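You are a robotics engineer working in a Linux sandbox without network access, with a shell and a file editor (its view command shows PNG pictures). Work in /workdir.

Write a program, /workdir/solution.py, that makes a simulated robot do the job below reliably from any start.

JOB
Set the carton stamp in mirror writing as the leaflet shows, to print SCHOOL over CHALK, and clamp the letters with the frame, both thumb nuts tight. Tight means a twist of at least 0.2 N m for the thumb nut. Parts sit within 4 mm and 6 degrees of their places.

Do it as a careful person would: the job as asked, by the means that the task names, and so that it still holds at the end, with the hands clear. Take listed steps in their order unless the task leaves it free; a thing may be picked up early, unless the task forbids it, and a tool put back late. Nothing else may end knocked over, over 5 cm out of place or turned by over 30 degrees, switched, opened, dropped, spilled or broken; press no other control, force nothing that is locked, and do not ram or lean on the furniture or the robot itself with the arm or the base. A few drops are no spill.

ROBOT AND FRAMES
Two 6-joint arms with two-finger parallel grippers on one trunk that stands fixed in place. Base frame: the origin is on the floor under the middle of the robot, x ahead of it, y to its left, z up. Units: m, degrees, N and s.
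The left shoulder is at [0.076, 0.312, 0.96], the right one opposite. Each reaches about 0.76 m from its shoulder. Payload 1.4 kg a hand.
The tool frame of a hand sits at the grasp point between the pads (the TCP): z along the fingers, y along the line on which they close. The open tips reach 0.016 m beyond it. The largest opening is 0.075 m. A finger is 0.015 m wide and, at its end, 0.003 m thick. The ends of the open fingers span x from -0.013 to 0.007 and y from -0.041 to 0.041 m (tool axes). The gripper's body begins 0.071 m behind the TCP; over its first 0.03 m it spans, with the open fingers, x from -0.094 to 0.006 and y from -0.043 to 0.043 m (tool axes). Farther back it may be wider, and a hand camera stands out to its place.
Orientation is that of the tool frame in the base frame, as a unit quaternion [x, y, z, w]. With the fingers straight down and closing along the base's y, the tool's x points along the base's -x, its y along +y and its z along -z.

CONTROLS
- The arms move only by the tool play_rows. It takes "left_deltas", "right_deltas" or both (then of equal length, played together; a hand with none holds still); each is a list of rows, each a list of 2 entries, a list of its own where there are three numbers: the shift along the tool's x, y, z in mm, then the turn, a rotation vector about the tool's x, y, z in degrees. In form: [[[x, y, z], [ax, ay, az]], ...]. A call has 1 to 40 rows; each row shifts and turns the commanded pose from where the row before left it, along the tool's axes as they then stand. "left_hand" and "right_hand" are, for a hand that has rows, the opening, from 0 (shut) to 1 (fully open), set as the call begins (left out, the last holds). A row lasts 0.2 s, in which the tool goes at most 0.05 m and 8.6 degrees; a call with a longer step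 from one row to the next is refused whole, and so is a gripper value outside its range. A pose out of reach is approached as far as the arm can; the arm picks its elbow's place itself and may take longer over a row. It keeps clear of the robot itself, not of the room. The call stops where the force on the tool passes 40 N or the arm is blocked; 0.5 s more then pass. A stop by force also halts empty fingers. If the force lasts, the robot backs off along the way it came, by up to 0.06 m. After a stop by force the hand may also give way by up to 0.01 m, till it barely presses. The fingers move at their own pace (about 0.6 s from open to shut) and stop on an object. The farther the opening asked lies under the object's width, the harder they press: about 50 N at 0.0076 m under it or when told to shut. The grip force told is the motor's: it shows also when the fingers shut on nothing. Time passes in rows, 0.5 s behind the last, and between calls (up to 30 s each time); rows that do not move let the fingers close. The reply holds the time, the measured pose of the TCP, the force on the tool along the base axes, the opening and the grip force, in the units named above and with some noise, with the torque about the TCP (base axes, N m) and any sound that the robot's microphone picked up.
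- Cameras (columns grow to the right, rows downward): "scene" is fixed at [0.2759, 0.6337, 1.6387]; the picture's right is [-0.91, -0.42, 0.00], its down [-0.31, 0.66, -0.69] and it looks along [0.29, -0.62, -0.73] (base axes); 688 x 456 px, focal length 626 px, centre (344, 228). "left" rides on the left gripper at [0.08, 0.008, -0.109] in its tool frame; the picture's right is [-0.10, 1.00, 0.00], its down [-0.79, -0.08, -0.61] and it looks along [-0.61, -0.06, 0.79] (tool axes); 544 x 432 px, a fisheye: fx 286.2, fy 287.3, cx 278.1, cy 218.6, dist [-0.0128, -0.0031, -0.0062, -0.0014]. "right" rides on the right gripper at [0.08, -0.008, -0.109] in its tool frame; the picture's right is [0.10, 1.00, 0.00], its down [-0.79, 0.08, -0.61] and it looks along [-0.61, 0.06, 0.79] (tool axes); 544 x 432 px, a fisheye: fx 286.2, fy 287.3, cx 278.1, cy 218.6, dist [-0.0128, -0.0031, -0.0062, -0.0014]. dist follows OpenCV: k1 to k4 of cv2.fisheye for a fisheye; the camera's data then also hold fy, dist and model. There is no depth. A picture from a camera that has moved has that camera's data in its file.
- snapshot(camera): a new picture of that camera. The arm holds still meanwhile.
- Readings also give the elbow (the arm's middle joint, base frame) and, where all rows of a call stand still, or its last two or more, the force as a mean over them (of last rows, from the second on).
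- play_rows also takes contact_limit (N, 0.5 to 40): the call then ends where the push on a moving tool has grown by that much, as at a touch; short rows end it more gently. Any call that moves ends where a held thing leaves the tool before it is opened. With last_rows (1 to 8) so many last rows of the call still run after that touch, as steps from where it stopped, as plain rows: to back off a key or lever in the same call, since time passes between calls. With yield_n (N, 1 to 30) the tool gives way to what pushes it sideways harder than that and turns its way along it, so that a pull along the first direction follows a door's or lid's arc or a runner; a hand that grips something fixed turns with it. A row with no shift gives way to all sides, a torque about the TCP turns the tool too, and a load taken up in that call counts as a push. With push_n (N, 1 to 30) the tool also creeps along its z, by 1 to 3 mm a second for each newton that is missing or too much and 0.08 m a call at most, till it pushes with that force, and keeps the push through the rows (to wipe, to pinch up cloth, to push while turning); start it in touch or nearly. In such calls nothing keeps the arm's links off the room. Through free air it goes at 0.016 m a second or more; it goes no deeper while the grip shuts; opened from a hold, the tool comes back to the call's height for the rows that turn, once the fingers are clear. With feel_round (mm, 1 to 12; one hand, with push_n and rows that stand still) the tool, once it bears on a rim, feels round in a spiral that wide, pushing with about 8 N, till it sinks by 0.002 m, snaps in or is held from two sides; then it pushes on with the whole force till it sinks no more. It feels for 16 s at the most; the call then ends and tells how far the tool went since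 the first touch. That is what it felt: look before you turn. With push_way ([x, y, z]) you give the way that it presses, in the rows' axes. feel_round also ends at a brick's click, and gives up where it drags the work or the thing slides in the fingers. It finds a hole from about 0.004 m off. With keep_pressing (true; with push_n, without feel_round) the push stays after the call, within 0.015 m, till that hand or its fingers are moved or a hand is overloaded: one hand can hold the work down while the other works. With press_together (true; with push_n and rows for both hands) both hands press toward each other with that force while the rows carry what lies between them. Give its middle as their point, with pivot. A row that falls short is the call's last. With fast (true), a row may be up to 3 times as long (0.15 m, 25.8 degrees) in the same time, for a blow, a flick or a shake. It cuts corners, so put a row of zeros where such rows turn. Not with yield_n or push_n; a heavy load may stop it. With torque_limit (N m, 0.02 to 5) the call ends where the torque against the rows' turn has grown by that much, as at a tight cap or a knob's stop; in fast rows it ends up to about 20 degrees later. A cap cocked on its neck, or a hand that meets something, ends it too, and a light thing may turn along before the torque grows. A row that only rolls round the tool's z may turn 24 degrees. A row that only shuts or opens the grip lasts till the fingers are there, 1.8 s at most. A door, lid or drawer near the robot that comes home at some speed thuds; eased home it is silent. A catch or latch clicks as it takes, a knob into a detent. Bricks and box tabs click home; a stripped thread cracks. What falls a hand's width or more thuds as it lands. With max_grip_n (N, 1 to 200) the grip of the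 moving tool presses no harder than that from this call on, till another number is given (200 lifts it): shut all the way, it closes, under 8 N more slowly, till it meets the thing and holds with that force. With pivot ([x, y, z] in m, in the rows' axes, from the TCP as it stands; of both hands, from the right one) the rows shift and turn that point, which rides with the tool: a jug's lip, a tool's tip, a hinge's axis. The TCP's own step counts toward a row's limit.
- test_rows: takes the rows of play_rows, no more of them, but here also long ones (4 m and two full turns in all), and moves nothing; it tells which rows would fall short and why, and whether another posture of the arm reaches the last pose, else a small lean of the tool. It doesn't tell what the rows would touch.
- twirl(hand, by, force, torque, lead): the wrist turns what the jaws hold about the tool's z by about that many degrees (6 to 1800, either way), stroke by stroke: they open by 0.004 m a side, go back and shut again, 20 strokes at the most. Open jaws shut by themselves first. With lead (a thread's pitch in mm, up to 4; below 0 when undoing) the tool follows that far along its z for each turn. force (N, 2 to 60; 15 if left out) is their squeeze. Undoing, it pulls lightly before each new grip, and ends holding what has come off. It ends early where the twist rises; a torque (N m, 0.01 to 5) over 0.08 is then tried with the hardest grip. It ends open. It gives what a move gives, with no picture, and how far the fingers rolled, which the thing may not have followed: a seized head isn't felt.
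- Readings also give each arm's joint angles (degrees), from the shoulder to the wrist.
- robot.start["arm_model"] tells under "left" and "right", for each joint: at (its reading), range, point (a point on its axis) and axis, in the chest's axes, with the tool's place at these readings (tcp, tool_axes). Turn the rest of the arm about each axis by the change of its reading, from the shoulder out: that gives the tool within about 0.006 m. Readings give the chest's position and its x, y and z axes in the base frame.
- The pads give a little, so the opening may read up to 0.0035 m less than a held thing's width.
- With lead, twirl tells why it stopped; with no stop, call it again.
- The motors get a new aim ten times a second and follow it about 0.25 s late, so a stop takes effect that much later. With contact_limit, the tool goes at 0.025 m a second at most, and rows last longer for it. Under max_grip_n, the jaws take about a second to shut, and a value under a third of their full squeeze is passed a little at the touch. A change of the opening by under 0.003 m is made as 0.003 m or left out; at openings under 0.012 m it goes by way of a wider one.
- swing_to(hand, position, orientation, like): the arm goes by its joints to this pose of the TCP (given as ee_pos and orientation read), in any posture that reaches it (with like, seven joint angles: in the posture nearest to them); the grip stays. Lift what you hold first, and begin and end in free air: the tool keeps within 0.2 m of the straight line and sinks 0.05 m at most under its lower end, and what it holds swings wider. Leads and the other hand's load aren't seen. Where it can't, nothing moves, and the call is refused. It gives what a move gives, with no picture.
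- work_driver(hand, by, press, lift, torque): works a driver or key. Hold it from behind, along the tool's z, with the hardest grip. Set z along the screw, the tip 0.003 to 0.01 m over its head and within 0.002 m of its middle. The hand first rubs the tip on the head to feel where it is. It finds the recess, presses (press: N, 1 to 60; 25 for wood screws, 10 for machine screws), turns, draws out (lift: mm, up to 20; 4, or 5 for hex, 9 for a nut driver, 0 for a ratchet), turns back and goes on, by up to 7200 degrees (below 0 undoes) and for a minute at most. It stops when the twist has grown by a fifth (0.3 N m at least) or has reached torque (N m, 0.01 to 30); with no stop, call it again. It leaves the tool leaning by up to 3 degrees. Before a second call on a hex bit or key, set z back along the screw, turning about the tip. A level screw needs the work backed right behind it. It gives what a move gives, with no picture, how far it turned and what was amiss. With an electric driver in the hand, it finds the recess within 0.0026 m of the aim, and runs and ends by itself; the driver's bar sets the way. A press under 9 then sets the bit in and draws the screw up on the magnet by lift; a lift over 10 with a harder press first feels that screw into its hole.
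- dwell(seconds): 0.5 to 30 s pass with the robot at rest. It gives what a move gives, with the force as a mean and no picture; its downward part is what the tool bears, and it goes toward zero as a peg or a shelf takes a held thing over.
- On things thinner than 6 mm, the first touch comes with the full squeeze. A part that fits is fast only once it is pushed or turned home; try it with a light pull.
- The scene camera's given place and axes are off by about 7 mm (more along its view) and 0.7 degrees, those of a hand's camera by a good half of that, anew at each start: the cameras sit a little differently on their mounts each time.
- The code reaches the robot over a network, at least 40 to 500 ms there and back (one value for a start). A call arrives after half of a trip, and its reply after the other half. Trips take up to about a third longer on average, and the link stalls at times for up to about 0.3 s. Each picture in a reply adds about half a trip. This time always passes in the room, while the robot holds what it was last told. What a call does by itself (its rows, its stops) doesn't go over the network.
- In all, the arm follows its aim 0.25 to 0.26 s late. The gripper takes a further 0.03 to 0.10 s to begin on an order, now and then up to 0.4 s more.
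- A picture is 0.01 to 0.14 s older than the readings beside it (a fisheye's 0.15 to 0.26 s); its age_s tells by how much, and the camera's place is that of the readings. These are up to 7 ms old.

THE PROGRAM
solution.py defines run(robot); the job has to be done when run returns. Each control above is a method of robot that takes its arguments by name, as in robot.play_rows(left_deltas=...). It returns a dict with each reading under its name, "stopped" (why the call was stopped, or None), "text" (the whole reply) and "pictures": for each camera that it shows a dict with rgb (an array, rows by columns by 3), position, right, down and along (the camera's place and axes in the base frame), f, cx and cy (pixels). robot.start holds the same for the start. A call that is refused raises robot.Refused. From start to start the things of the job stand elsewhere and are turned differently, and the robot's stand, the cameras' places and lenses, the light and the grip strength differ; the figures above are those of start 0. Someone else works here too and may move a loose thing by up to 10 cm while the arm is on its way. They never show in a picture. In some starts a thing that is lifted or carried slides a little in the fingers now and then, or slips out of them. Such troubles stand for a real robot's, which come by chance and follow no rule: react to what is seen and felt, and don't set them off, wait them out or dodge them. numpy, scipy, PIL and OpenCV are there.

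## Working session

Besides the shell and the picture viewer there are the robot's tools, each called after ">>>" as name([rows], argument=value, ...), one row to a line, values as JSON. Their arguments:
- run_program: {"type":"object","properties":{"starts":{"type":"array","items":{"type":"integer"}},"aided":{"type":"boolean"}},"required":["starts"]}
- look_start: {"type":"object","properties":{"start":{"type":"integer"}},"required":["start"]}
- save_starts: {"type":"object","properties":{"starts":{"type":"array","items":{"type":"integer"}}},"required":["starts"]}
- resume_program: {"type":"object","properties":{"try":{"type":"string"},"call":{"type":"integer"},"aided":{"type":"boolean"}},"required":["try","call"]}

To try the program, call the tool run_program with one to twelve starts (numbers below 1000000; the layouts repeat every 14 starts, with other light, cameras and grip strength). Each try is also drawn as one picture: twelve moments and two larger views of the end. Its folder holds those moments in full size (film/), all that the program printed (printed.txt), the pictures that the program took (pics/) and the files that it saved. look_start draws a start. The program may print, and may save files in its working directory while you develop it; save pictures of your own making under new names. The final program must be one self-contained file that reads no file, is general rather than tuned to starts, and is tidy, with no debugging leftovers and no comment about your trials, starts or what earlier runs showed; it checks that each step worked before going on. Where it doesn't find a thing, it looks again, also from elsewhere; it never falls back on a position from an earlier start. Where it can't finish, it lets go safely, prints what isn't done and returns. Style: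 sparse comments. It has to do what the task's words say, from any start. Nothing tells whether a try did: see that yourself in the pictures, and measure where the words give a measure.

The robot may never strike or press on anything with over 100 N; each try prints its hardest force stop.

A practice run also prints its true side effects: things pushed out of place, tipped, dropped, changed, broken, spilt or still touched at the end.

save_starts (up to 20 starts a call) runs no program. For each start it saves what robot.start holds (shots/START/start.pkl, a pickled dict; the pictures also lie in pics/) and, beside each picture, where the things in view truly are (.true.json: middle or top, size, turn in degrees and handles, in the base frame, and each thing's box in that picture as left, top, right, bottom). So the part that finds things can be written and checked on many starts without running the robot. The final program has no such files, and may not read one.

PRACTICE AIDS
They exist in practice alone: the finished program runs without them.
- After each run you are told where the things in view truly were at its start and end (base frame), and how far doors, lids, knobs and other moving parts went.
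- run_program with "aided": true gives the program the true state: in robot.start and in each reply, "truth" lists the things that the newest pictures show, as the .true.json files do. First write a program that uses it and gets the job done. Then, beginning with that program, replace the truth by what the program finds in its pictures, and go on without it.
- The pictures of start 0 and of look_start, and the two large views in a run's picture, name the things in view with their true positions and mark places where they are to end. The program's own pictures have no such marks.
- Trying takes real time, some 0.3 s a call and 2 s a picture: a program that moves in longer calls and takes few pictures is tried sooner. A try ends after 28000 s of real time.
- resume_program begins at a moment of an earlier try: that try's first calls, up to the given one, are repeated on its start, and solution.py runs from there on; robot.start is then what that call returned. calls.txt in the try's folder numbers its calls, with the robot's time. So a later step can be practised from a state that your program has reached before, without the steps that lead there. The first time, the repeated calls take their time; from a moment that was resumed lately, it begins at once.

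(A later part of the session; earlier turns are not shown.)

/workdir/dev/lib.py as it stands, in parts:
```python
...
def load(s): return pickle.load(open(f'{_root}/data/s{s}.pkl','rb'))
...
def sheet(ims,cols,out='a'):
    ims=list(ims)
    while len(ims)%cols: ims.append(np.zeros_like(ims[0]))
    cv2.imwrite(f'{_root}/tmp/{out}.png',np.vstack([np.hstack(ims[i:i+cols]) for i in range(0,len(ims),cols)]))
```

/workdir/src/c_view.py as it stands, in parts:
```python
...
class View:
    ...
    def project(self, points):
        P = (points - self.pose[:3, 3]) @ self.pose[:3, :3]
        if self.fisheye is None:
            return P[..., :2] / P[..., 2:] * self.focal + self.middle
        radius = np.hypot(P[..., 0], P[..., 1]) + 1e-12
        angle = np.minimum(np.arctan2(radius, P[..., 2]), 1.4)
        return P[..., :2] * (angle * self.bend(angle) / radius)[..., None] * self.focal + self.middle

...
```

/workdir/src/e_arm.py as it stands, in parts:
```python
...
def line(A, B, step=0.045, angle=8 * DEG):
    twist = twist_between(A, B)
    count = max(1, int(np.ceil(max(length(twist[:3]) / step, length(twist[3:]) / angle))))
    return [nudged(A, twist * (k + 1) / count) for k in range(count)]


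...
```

```bash
cd /workdir && cat dev/x.py dev/e7.py dev/lib.py dev/t3.py dev/show.py build.sh
```

```text
import pickle, time
np.set_printoptions(precision=2,suppress=True,linewidth=170)
U=np.repeat([1e3,1/DEG],3)
def kind_of(n): return NUT if 'nut' in n else BLANK if 'blank' in n else FRAME if 'frame' in n else n[7].upper() if 'letter' in n else None
def aim(h,P,d,t=0,pitch=0):
    az=np.arctan2(P[1]-0.3*SIDES[h],P[0]-0.06)
    for p in range(pitch,60,3):
        T=hand_pose(P,az+t*DEG,p*DEG)@shift(z=-d)
        if reachable(h,T): return T
class X:
    def __init__(s,robot,h='right'):
        s.robot=robot; s.a=a=Arm(robot,h); s.log=[]; s.h=h
        F=s.F=np.array([t['centre'] for t in robot.start['truth'] if t['name']=='clamp frame'][0]); s.truth={}
        s.st=Thing('station',shift(F[0]+.135,F[1])); s.fr=Thing(FRAME,shift(F[0],F[1],.767)); s.things=[]; s.marks=[s.st,s.fr]
        for t in robot.start['truth']:
            k=kind_of(t['name'])
            if k and k!=FRAME and t['tilt']<3: s.things.append(Thing(k,shift(*t['centre'][:2],.751 if t['foot_top_z'][0]>.746 else .74)@turn(2,(t['yaw']+90)*DEG)))
        P=[]
        for dx,dy in [(0.0,0.33),(0.16,0.33),(0.02,0.19)]:
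            a.play(joint_line(h,a.command,aim(h,np.r_[F[:2]+(dx,dy*SIDES[h]),.76],.15))+[a.command]*0); a.play([a.command]); P.append((a.picture(),a.reply))
        a.mount,m=find_mount([p for p,r in P],read_pose(P[0][1],h),.075)
        for p,a.reply in P: s.look(p)
    def look(s,p=None,tag=''):
        a=s.a; p=p or a.picture(); v=s.v=View(p); guess=a.pose
        if a.held: a.held.pose=guess@a.grip
        marks=[t for t in s.marks if t is not a.held]
        T,f=find_hand(v,a.mount,guess,a.error.predict(a.read)[1],marks,s.things+([a.held] if a.held else []),a.opening); s.fit=f
        if f.match>.4: a.saw(T,f.covariance*4)
        else: print('bad match',f.match)
        s.T=T
        if a.held:
            t=a.held; t.pose=T@a.grip
            g=Fit([Sight(v,[t],s.marks)],T[:3,3],spread_of(1,.5,1,.7,2,.7,frame=T),search=600); t.pose=g.motion@t.pose; a.grip=inverse(T)@t.pose; s.hfit=g
        s.log.append(dict(cam=s.h,tag=tag,pic=p,true=T,mount=a.mount,read={k:v for k,v in a.reply.items() if k not in('pictures','truth')},cmd=a.command,grip=a.grip,held=a.held and a.held.kind,st=s.st.pose))
        return T
    def refit(s,t,sp=(3,3,.7,.3,.3,5)):
        g=Fit([Sight(s.v,[t],[o for o in s.things+s.marks if o is not t])],t.centre,spread_of(*sp),search=800); t.pose=g.motion@t.pose; return g
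    def go(s,G,**k): return s.a.move(joint_line(s.h,s.a.pose,G),**k)
    def servo(s,goal,n=3,tol=1.0,tag=''):
        for i in range(n):
            s.a.move(line(s.a.pose,goal(),.02)); T=s.look(tag=tag); e=twist_between(goal(),T)*U; print(' ',tag,'err',e,f'{s.fit.match:.2f}')
            if length(e[:3])<tol: break
    def tr(s,name):
        return [(t['centre'],t['yaw'],t['tilt']) for t in s.a.reply.get('truth',[]) if name in t['name']]
    def save(s): pickle.dump(s.log,open('log.pkl','wb'))
def extra(r): return [l for l in r['text'].split('\n') if not l.startswith(('left','right','time_s','chest','truth')) and len(l)<400]
def pick(x,t,G,opening=.05):
    a=x.a
    x.go(G()@shift(z=-.05),opening=opening); x.look(); print('refit',f'{x.refit(t).match:.2f}')
    a.move(line(a.pose,G()@shift(z=-.012),.015)); x.look(); x.refit(t)
    x.servo(G,2,1.5,'grasp'); x.refit(t)
    a.play([a.read,a.read,a.read] if 0 else [a.command]*3,opening=0); T=x.look(tag='closed'); g=x.refit(t,(2,2,.5,1,1,4)); a.held,a.grip=t,inverse(T)@t.pose
    print('closed',a.opening,a.reply[x.h+'_gripper_force'],'grip',a.grip[:3,3]*1e3,f'{g.match:.2f}',extra(a.reply))
    if t in x.things: x.things.remove(t)
    a.move(line(a.pose,shift(z=.09)@a.pose,.02),shake=0); g0=a.grip; x.look(tag='lifted'); print('lifted',twist_between(g0,a.grip)*U,f'{x.hfit.match:.2f}',a.reply[x.h+'_force'])
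def run(robot):
    x=X(robot); a=x.a; S=x.st.pose[:3,3]
    t=min((t for t in x.things if t.kind==NUT),key=lambda t:t.pose[1,3])
    az=np.arctan2(t.pose[1,3]+.3,t.pose[0,3]-.06); P=shift(.001,0,-.0095); pitch=25*DEG
    pick(x,t,lambda:hand_pose(t.pose[:3,3]+(0,0,.010),az,pitch)@P)
    stud=S+(0,-STUD_Y,STUD_Z); az=np.arctan2(stud[1]+.3,stud[0]-.06)
    def over(h,hd):
        T=hand_pose(stud,az+hd*DEG,pitch); n=T@a.grip
        ax=np.cross(n[:3,2],UP); T=motion(np.r_[0,0,0,ax],stud)@T
        return shift(*(stud+(0,0,h)-(T@a.grip)[:3,3]))@T
    def show(tag):
        print(tag,'nut',(t.pose[:3,3]-stud)*1e3,f'tilt {tilt_of(t.pose)/DEG:.1f}','truth',[v for v in x.tr('nut') if abs(v[0][1]-stud[1])<.03],'F',a.reply['right_force'],a.reply['right_moment'],a.opening,a.reply['stopped'],extra(a.reply))
    x.go(over(.03,45)); x.look()
    x.servo(lambda:over(.005,45),3,.8,'hover'); show('hover')
    a.move(line(a.pose,over(-.008,45),.004)); x.look(tag='down'); show('down')
    for k in range(5):
        c0=a.pose; h=(t.pose[2,3]-stud[2])-.006
        a.move([over(h,hd) for hd in np.linspace(45,-45,13)],shake=0); x.look(tag='turned'); show('turned')
        a.play([a.read]*3,opening=.045); held,a.held=a.held,None; x.look(tag='open'); x.refit(t,(1,1,2,2,2,0)); show('open')
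        h=t.pose[2,3]-stud[2]; a.grip=inverse(hand_pose((0,0,.01),0,pitch)@P)
        a.move([over(h,hd) for hd in np.linspace(-45,45,13)]); T=x.look(tag='back'); print('   back err',twist_between(over(h,45),T)*U)
        a.play([a.command]*3,opening=0); a.held=t; a.grip=inverse(a.pose)@t.pose
    x.save()
import glob,os,sys,pickle,time
_root=os.path.dirname(os.path.dirname(os.path.abspath(__file__)))
for _f in sorted(glob.glob(_root+'/src/*.py')): exec(compile(open(_f).read(),_f,'exec'))
np.set_printoptions(precision=2,suppress=True,linewidth=170)
def load(s): return pickle.load(open(f'{_root}/data/s{s}.pkl','rb'))
def kind_of(n): return NUT if 'nut' in n else BLANK if 'blank' in n else FRAME if 'frame' in n else n[7].upper() if 'letter' in n else None
def overlay(view,things,others=(),s=2,crop=None):
    im=cv2.resize(np.ascontiguousarray(view.rgb[:,:,::-1]),None,fx=s,fy=s,interpolation=cv2.INTER_CUBIC)
    S=Sight(view,things,others)
    if len(S.points):
        px,n=S.layout(np.eye(4)); o=S.measure(px,n,1.5)
        for u,e in zip(px,o):
            cv2.circle(im,tuple(np.int32((u+.5)*s*16-8).tolist()),16 if s<4 else 24,(0,255,0) if abs(e)<0.8 else (0,0,255),-1,cv2.LINE_AA,4)
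    if crop is not None:
        c=np.int32(view.project(np.array(crop[0]))*s); r=crop[1]*s
        im=cv2.copyMakeBorder(im,r,r,r,r,0); c=np.clip(c,0,np.array(im.shape[1::-1])-2*r); im=im[c[1]:c[1]+2*r,c[0]:c[0]+2*r]
    return im
def sheet(ims,cols,out='a'):
    ims=list(ims)
    while len(ims)%cols: ims.append(np.zeros_like(ims[0]))
    cv2.imwrite(f'{_root}/tmp/{out}.png',np.vstack([np.hstack(ims[i:i+cols]) for i in range(0,len(ims),cols)]))
from lib import *
def truth_things(log,st=None):
    T={}
    for l in log:
        for t in l['truth']:
            if kind_of(t['name']): T.setdefault((t['name'],tuple(t['centre'])),t)
    return list(T.values())
if __name__=='__main__':
  for s in map(int,sys.argv[1:]):
    log=load(s); F=[t['centre'] for t in truth_things(log) if 'frame' in t['name']][0]
    st=Thing('station',shift(F[0]+.135,F[1])); fr=Thing(FRAME,shift(F[0],F[1],.767)); out=[]; t0=time.time()
    for h in SIDES:
        L=[l for l in log if l['cam']==h]
        X,m=find_mount([l['pic'] for l in L if l['tag']=='survey'],read_pose(L[0]['read'],h),0.075); E=ArmError(h); out.append(f'[{m:.2f}]')
        for l in L:
            v=View(l['pic']); R=read_pose(l['read'],h); mean,cov=E.predict(R)
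            T,f=find_hand(v,X,nudged(R,mean),cov,[st,fr],[],0.075)
            if f.match>0.5: E.learn(R,T,f.covariance*4)
            l.update(true=T,mount=X,cov=f.covariance,match=f.match); out.append(f'{f.match:.2f}/{np.linalg.norm(twist_between(nudged(R,mean),T)[:3])*1000:.0f}')
    print(s,' '.join(out),f'{(time.time()-t0)/len(log):.2f}s')
    pickle.dump(log,open(f'../data/s{s}.pkl','wb'))
from lib import *
run=sys.argv[1]; log=pickle.load(open(f'{_root}/runs/{run}/log.pkl','rb')); ims=[]
for i in map(int,sys.argv[2:]):
    l=log[i]; v=View(l['pic']); v.pose=l['true']@l['mount']; v.hand=Thing('hand',l['true'],hand_shape(l['read'][l['cam']+'_grip_width']))
    th=[Thing('station',l['st'])]+([Thing(l['held'],l['true']@l['grip'])] if l['held'] else [])
    im=overlay(v,th,s=3)[150:900,430:1230].copy(); cv2.putText(im,f"{i} {l['tag']}",(5,25),0,.8,(0,255,255),2); ims.append(im)
sheet(ims,2)
#!/bin/bash
cd /workdir; cat src/[a-e]_*.py dev/x.py dev/$1.py > solution.py; python -m py_compile solution.py
```

View /workdir/start0/pics/000_scene.png

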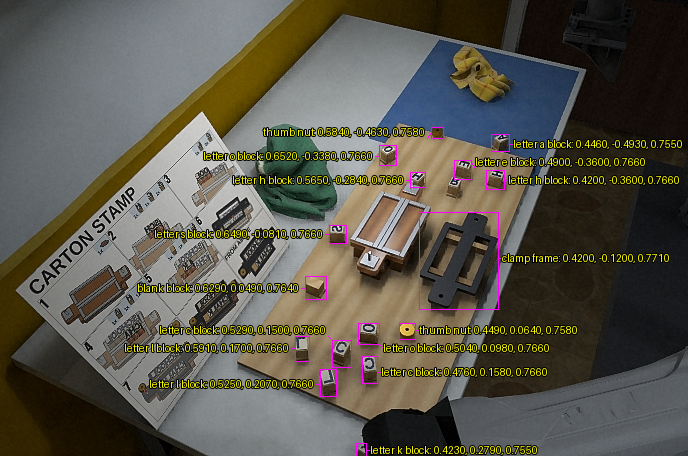

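```bash
cd /workdir && sed -i 's#^from lib import \*#from lib import *\n_root="/workdir"#' dev/show.py && python - <<'E'
import json
d=json.load(open('shots/2/pics/000_scene.true.json'))
print(type(d))
for t in (d if isinstance(d,list) else d.get('things',d)): print(t)
E
cat runs/011_start2/printed.txt | tail -50; ls runs
```

```text
<class 'dict'>
{'name': 'letter s block', 'centre': [0.567, -0.39, 0.766], 'size': [0.02, 0.032, 0.031], 'yaw': -153.0, 'tilt': 0, 'foot_top_z': [0.751, 0.782], 'box': [444, 343, 464, 365]}
{'name': 'letter c block', 'centre': [0.442, 0.204, 0.75], 'size': [0.02, 0.032, 0.031], 'yaw': 105.0, 'tilt': 90, 'foot_top_z': [0.74, 0.76], 'box': [309, 147, 322, 161]}
{'name': 'letter h block', 'centre': [0.434, -0.407, 0.766], 'size': [0.02, 0.032, 0.031], 'yaw': 179.0, 'tilt': 0, 'foot_top_z': [0.751, 0.782], 'box': [385, 372, 401, 392]}
{'name': 'letter o block', 'centre': [0.514, 0.065, 0.766], 'size': [0.02, 0.032, 0.031], 'yaw': -37.0, 'tilt': 0, 'foot_top_z': [0.751, 0.782], 'box': [352, 176, 364, 193]}
{'name': 'letter o block', 'centre': [0.42, -0.35, 0.766], 'size': [0.02, 0.032, 0.031], 'yaw': -90.0, 'tilt': 0, 'foot_top_z': [0.751, 0.782], 'box': [367, 346, 386, 364]}
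{'name': 'letter l block', 'centre': [0.581, 0.068, 0.766], 'size': [0.02, 0.032, 0.031], 'yaw': 25.0, 'tilt': 0, 'foot_top_z': [0.751, 0.782], 'box': [376, 169, 390, 187]}
{'name': 'letter c block', 'centre': [0.417, 0.234, 0.755], 'size': [0.02, 0.032, 0.031], 'yaw': 2.0, 'tilt': 0, 'foot_top_z': [0.74, 0.771], 'box': [297, 138, 308, 155]}
{'name': 'letter h block', 'centre': [0.623, -0.382, 0.766], 'size': [0.02, 0.032, 0.031], 'yaw': -91.0, 'tilt': 0, 'foot_top_z': [0.751, 0.782], 'box': [468, 333, 489, 351]}
{'name': 'letter a block', 'centre': [0.527, -0.467, 0.766], 'size': [0.02, 0.032, 0.031], 'yaw': 179.0, 'tilt': 0, 'foot_top_z': [0.751, 0.782], 'box': [443, 389, 461, 410]}
{'name': 'letter l block', 'centre': [0.656, 0.04, 0.766], 'size': [0.02, 0.032, 0.031], 'yaw': 39.0, 'tilt': 0, 'foot_top_z': [0.751, 0.782], 'box': [408, 171, 423, 188]}
{'name': 'letter k block', 'centre': [0.489, 0.175, 0.766], 'size': [0.02, 0.032, 0.031], 'yaw': -72.0, 'tilt': 0, 'foot_top_z': [0.751, 0.782], 'box': [328, 146, 343, 162]}
{'name': 'blank block', 'centre': [0.604, 0.159, 0.764], 'size': [0.02, 0.032, 0.026], 'yaw': 135.0, 'tilt': 0, 'foot_top_z': [0.751, 0.777], 'box': [374, 141, 386, 158]}
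{'name': 'clamp frame', 'centre': [0.42, -0.17, 0.771], 'size': [0.236, 0.104, 0.008], 'yaw': -90.0, 'tilt': 0, 'foot_top_z': [0.767, 0.775], 'box': [317, 228, 383, 327]}
{'name': 'thumb nut', 'centre': [0.545, 0.157, 0.758], 'size': [0.026, 0.026, 0.015], 'yaw': 100.0, 'tilt': 0, 'foot_top_z': [0.751, 0.766], 'box': [353, 150, 364, 161]}
{'name': 'thumb nut', 'centre': [0.474, -0.467, 0.758], 'size': [0.026, 0.026, 0.015], 'yaw': 128.0, 'tilt': 0, 'foot_top_z': [0.751, 0.766], 'box': [418, 400, 433, 416]}
{'name': 'letter e block', 'centre': [0.49, -0.41, 0.766], 'size': [0.02, 0.032, 0.031], 'yaw': -90.0, 'tilt': 0, 'foot_top_z': [0.751, 0.782], 'box': [411, 366, 431, 384]}
refit 0.79
  grasp err [-0.69 -0.09 -1.11  0.14  0.16  0.13] 0.86
closed 0.0235 60.2 grip [ 2.35  0.04 17.57] 0.71 ["right joints allow a turn about the tool's z of: [120.0, -120.0]"]
lifted [ 0.17  0.02 -0.17 -0.04  0.81  0.02] 0.64 [2.4, -1.2, -1.8]
  hover err [ 0.34  1.17  0.37  0.04 -0.08  0.04] 0.76
  hover err [-1.78 -0.88 -1.52 -0.07  0.49  0.  ] 0.77
  hover err [-2.29 -0.04 -3.07 -0.14  0.47  0.1 ] 0.78
hover nut [-2.44 -0.08  1.9 ] tilt 0.5 truth [([0.553, -0.27, 0.831], -152.0, 1)] F [0.2, -0.1, 0.0] [0.01, 0.02, -0.03] 0.0235 None ["right joints allow a turn about the tool's z of: [170.0, -70.0]"]
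down nut [-0.14 -0.39 -4.66] tilt 0.4 truth [([0.556, -0.271, 0.824], -153.0, 0)] F [-2.1, 0.8, -0.2] [0.0, -0.03, 0.05] 0.0235 None ["right joints allow a turn about the tool's z of: [170.0, -70.0]"]
turned nut [-0.66  0.57 -4.75] tilt 0.7 truth [([0.555, -0.271, 0.824], 118.0, 0)] F [-4.4, -1.4, 1.6] [0.0, 0.11, 0.07] 0.0231 None ["right joints allow a turn about the tool's z of: [70.0, -170.0]"]
open nut [-0.82  0.61 -4.52] tilt 0.9 truth [([0.556, -0.271, 0.824], 118.0, 0)] F [-0.5, 0.6, 0.6] [0.02, 0.0, 0.02] 0.0452 None ["right joints allow a turn about the tool's z of: [70.0, -170.0]"]
   back err [-0.9  -1.55 -0.24 -0.16  0.06 -0.07]
turned nut [-0.96  1.09 -4.53] tilt 1.2 truth [([0.556, -0.271, 0.824], 28.0, 0)] F [-4.4, -2.5, 0.2] [-0.02, 0.09, 0.07] 0.0231 None ["right joints allow a turn about the tool's z of: [70.0, -170.0]"]
open nut [-1.19  0.78 -4.44] tilt 1.1 truth [([0.556, -0.271, 0.824], 28.0, 0)] F [0.7, -0.1, 0.0] [0.01, 0.03, -0.04] 0.0452 None ["right joints allow a turn about the tool's z of: [70.0, -170.0]"]
   back err [-0.59 -0.13 -3.43 -0.31  0.11  0.06]
turned nut [-0.76  1.1  -4.72] tilt 1.3 truth [([0.556, -0.271, 0.824], -62.0, 0)] F [-4.2, -1.4, 0.1] [0.11, -0.09, 0.05] 0.0231 None ["right joints allow a turn about the tool's z of: [70.0, -170.0]"]
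open nut [-1.    0.8  -4.95] tilt 1.0 truth [([0.555, -0.271, 0.823], -62.0, 0)] F [0.4, -0.4, 0.8] [0.01, 0.01, 0.0] 0.0452 None ["right joints allow a turn about the tool's z of: [70.0, -170.0]"]
   back err [ 0.58 -0.97 -0.47 -0.17  0.13 -0.32]
turned nut [ 0.21  0.75 -5.34] tilt 0.8 truth [([0.556, -0.271, 0.823], -152.0, 0)] F [-3.9, -0.5, 1.3] [-0.01, 0.0, 0.08] 0.0235 None ["right joints allow a turn about the tool's z of: [70.0, -170.0]"]
open nut [-0.58  0.52 -5.31] tilt 0.6 truth [([0.556, -0.271, 0.823], -152.0, 0)] F [-1.1, 0.6, -0.7] [-0.01, 0.0, 0.02] 0.0452 None ["right joints allow a turn about the tool's z of: [70.0, -170.0]"]
   back err [-1.62 -1.1  -1.7  -0.1   0.15 -0.16]
turned nut [-0.79  0.88 -5.34] tilt 1.1 truth [([0.556, -0.271, 0.823], 119.0, 0)] F [-5.5, -0.9, 1.5] [0.0, -0.11, 0.07] 0.0231 None ["right joints allow a turn about the tool's z of: [70.0, -170.0]"]
open nut [-1.06  0.83 -5.27] tilt 0.8 truth [([0.555, -0.271, 0.823], 119.0, 0)] F [-0.7, -0.2, 0.6] [-0.02, -0.01, 0.01] 0.0452 None ["right joints allow a turn about the tool's z of: [70.0, -170.0]"]
   back err [-1.18 -1.05 -1.8  -0.3   0.21 -0.05]
002_start1
003_start0
004_start0
005_start10
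005_start2
006_start10
007_start2
008_start1
008_start13
009_start0
009_start10
009_start11
009_start12
009_start2
009_start3
009_start4
009_start5
009_start6
009_start7
009_start8
009_start9
010_start2
010_start9
011_start2
```

```bash
cd /workdir/dev && cat > top.py <<'E'
from lib import *
ims=[]
for s in map(int,sys.argv[1:]):
    st=pickle.load(open(f'../shots/{s}/start.pkl','rb')); v=View(st['pictures']['scene'])
    import json
    F=[t['centre'] for t in json.load(open(f'../shots/{s}/pics/000_scene.true.json'))['things'] if 'frame' in t['name']][0]
    S=np.array([F[0]+.135,F[1]])
    xs=np.linspace(.45,-.35,400); ys=np.linspace(.65,-.65,650)
    P=np.stack(np.broadcast_arrays(S[0]+xs[:,None],S[1]+ys[None],.74),-1)
    im=cv2.remap(v.rgb[:,:,::-1].copy(),v.project(P).astype(np.float32),None,cv2.INTER_LINEAR)
    im=np.clip(im*(110/im.mean()),0,255).astype(np.uint8)
    for x in np.arange(-.3,.45,.1): cv2.line(im,(0,int((.45-x)*500)),(12,int((.45-x)*500)),(0,0,255)); cv2.putText(im,f'{x:.1f}',(14,int((.45-x)*500)+4),0,.35,(0,0,255))
    for y in np.arange(-.6,.65,.1): cv2.putText(im,f'|{y:.1f}',(int((.65-y)*500),12),0,.35,(0,0,255))
    cv2.putText(im,str(s),(5,390),0,.8,(0,255,255),2); ims.append(im)
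sheet(ims,2)
E
python -c "
import json;print(json.load(open('../shots/2/pics/000_scene.true.json')).keys())"; OMP_NUM_THREADS=1 python top.py 0 1 2 5 8 12
```

```text
dict_keys(['time_s', 'things'])
```

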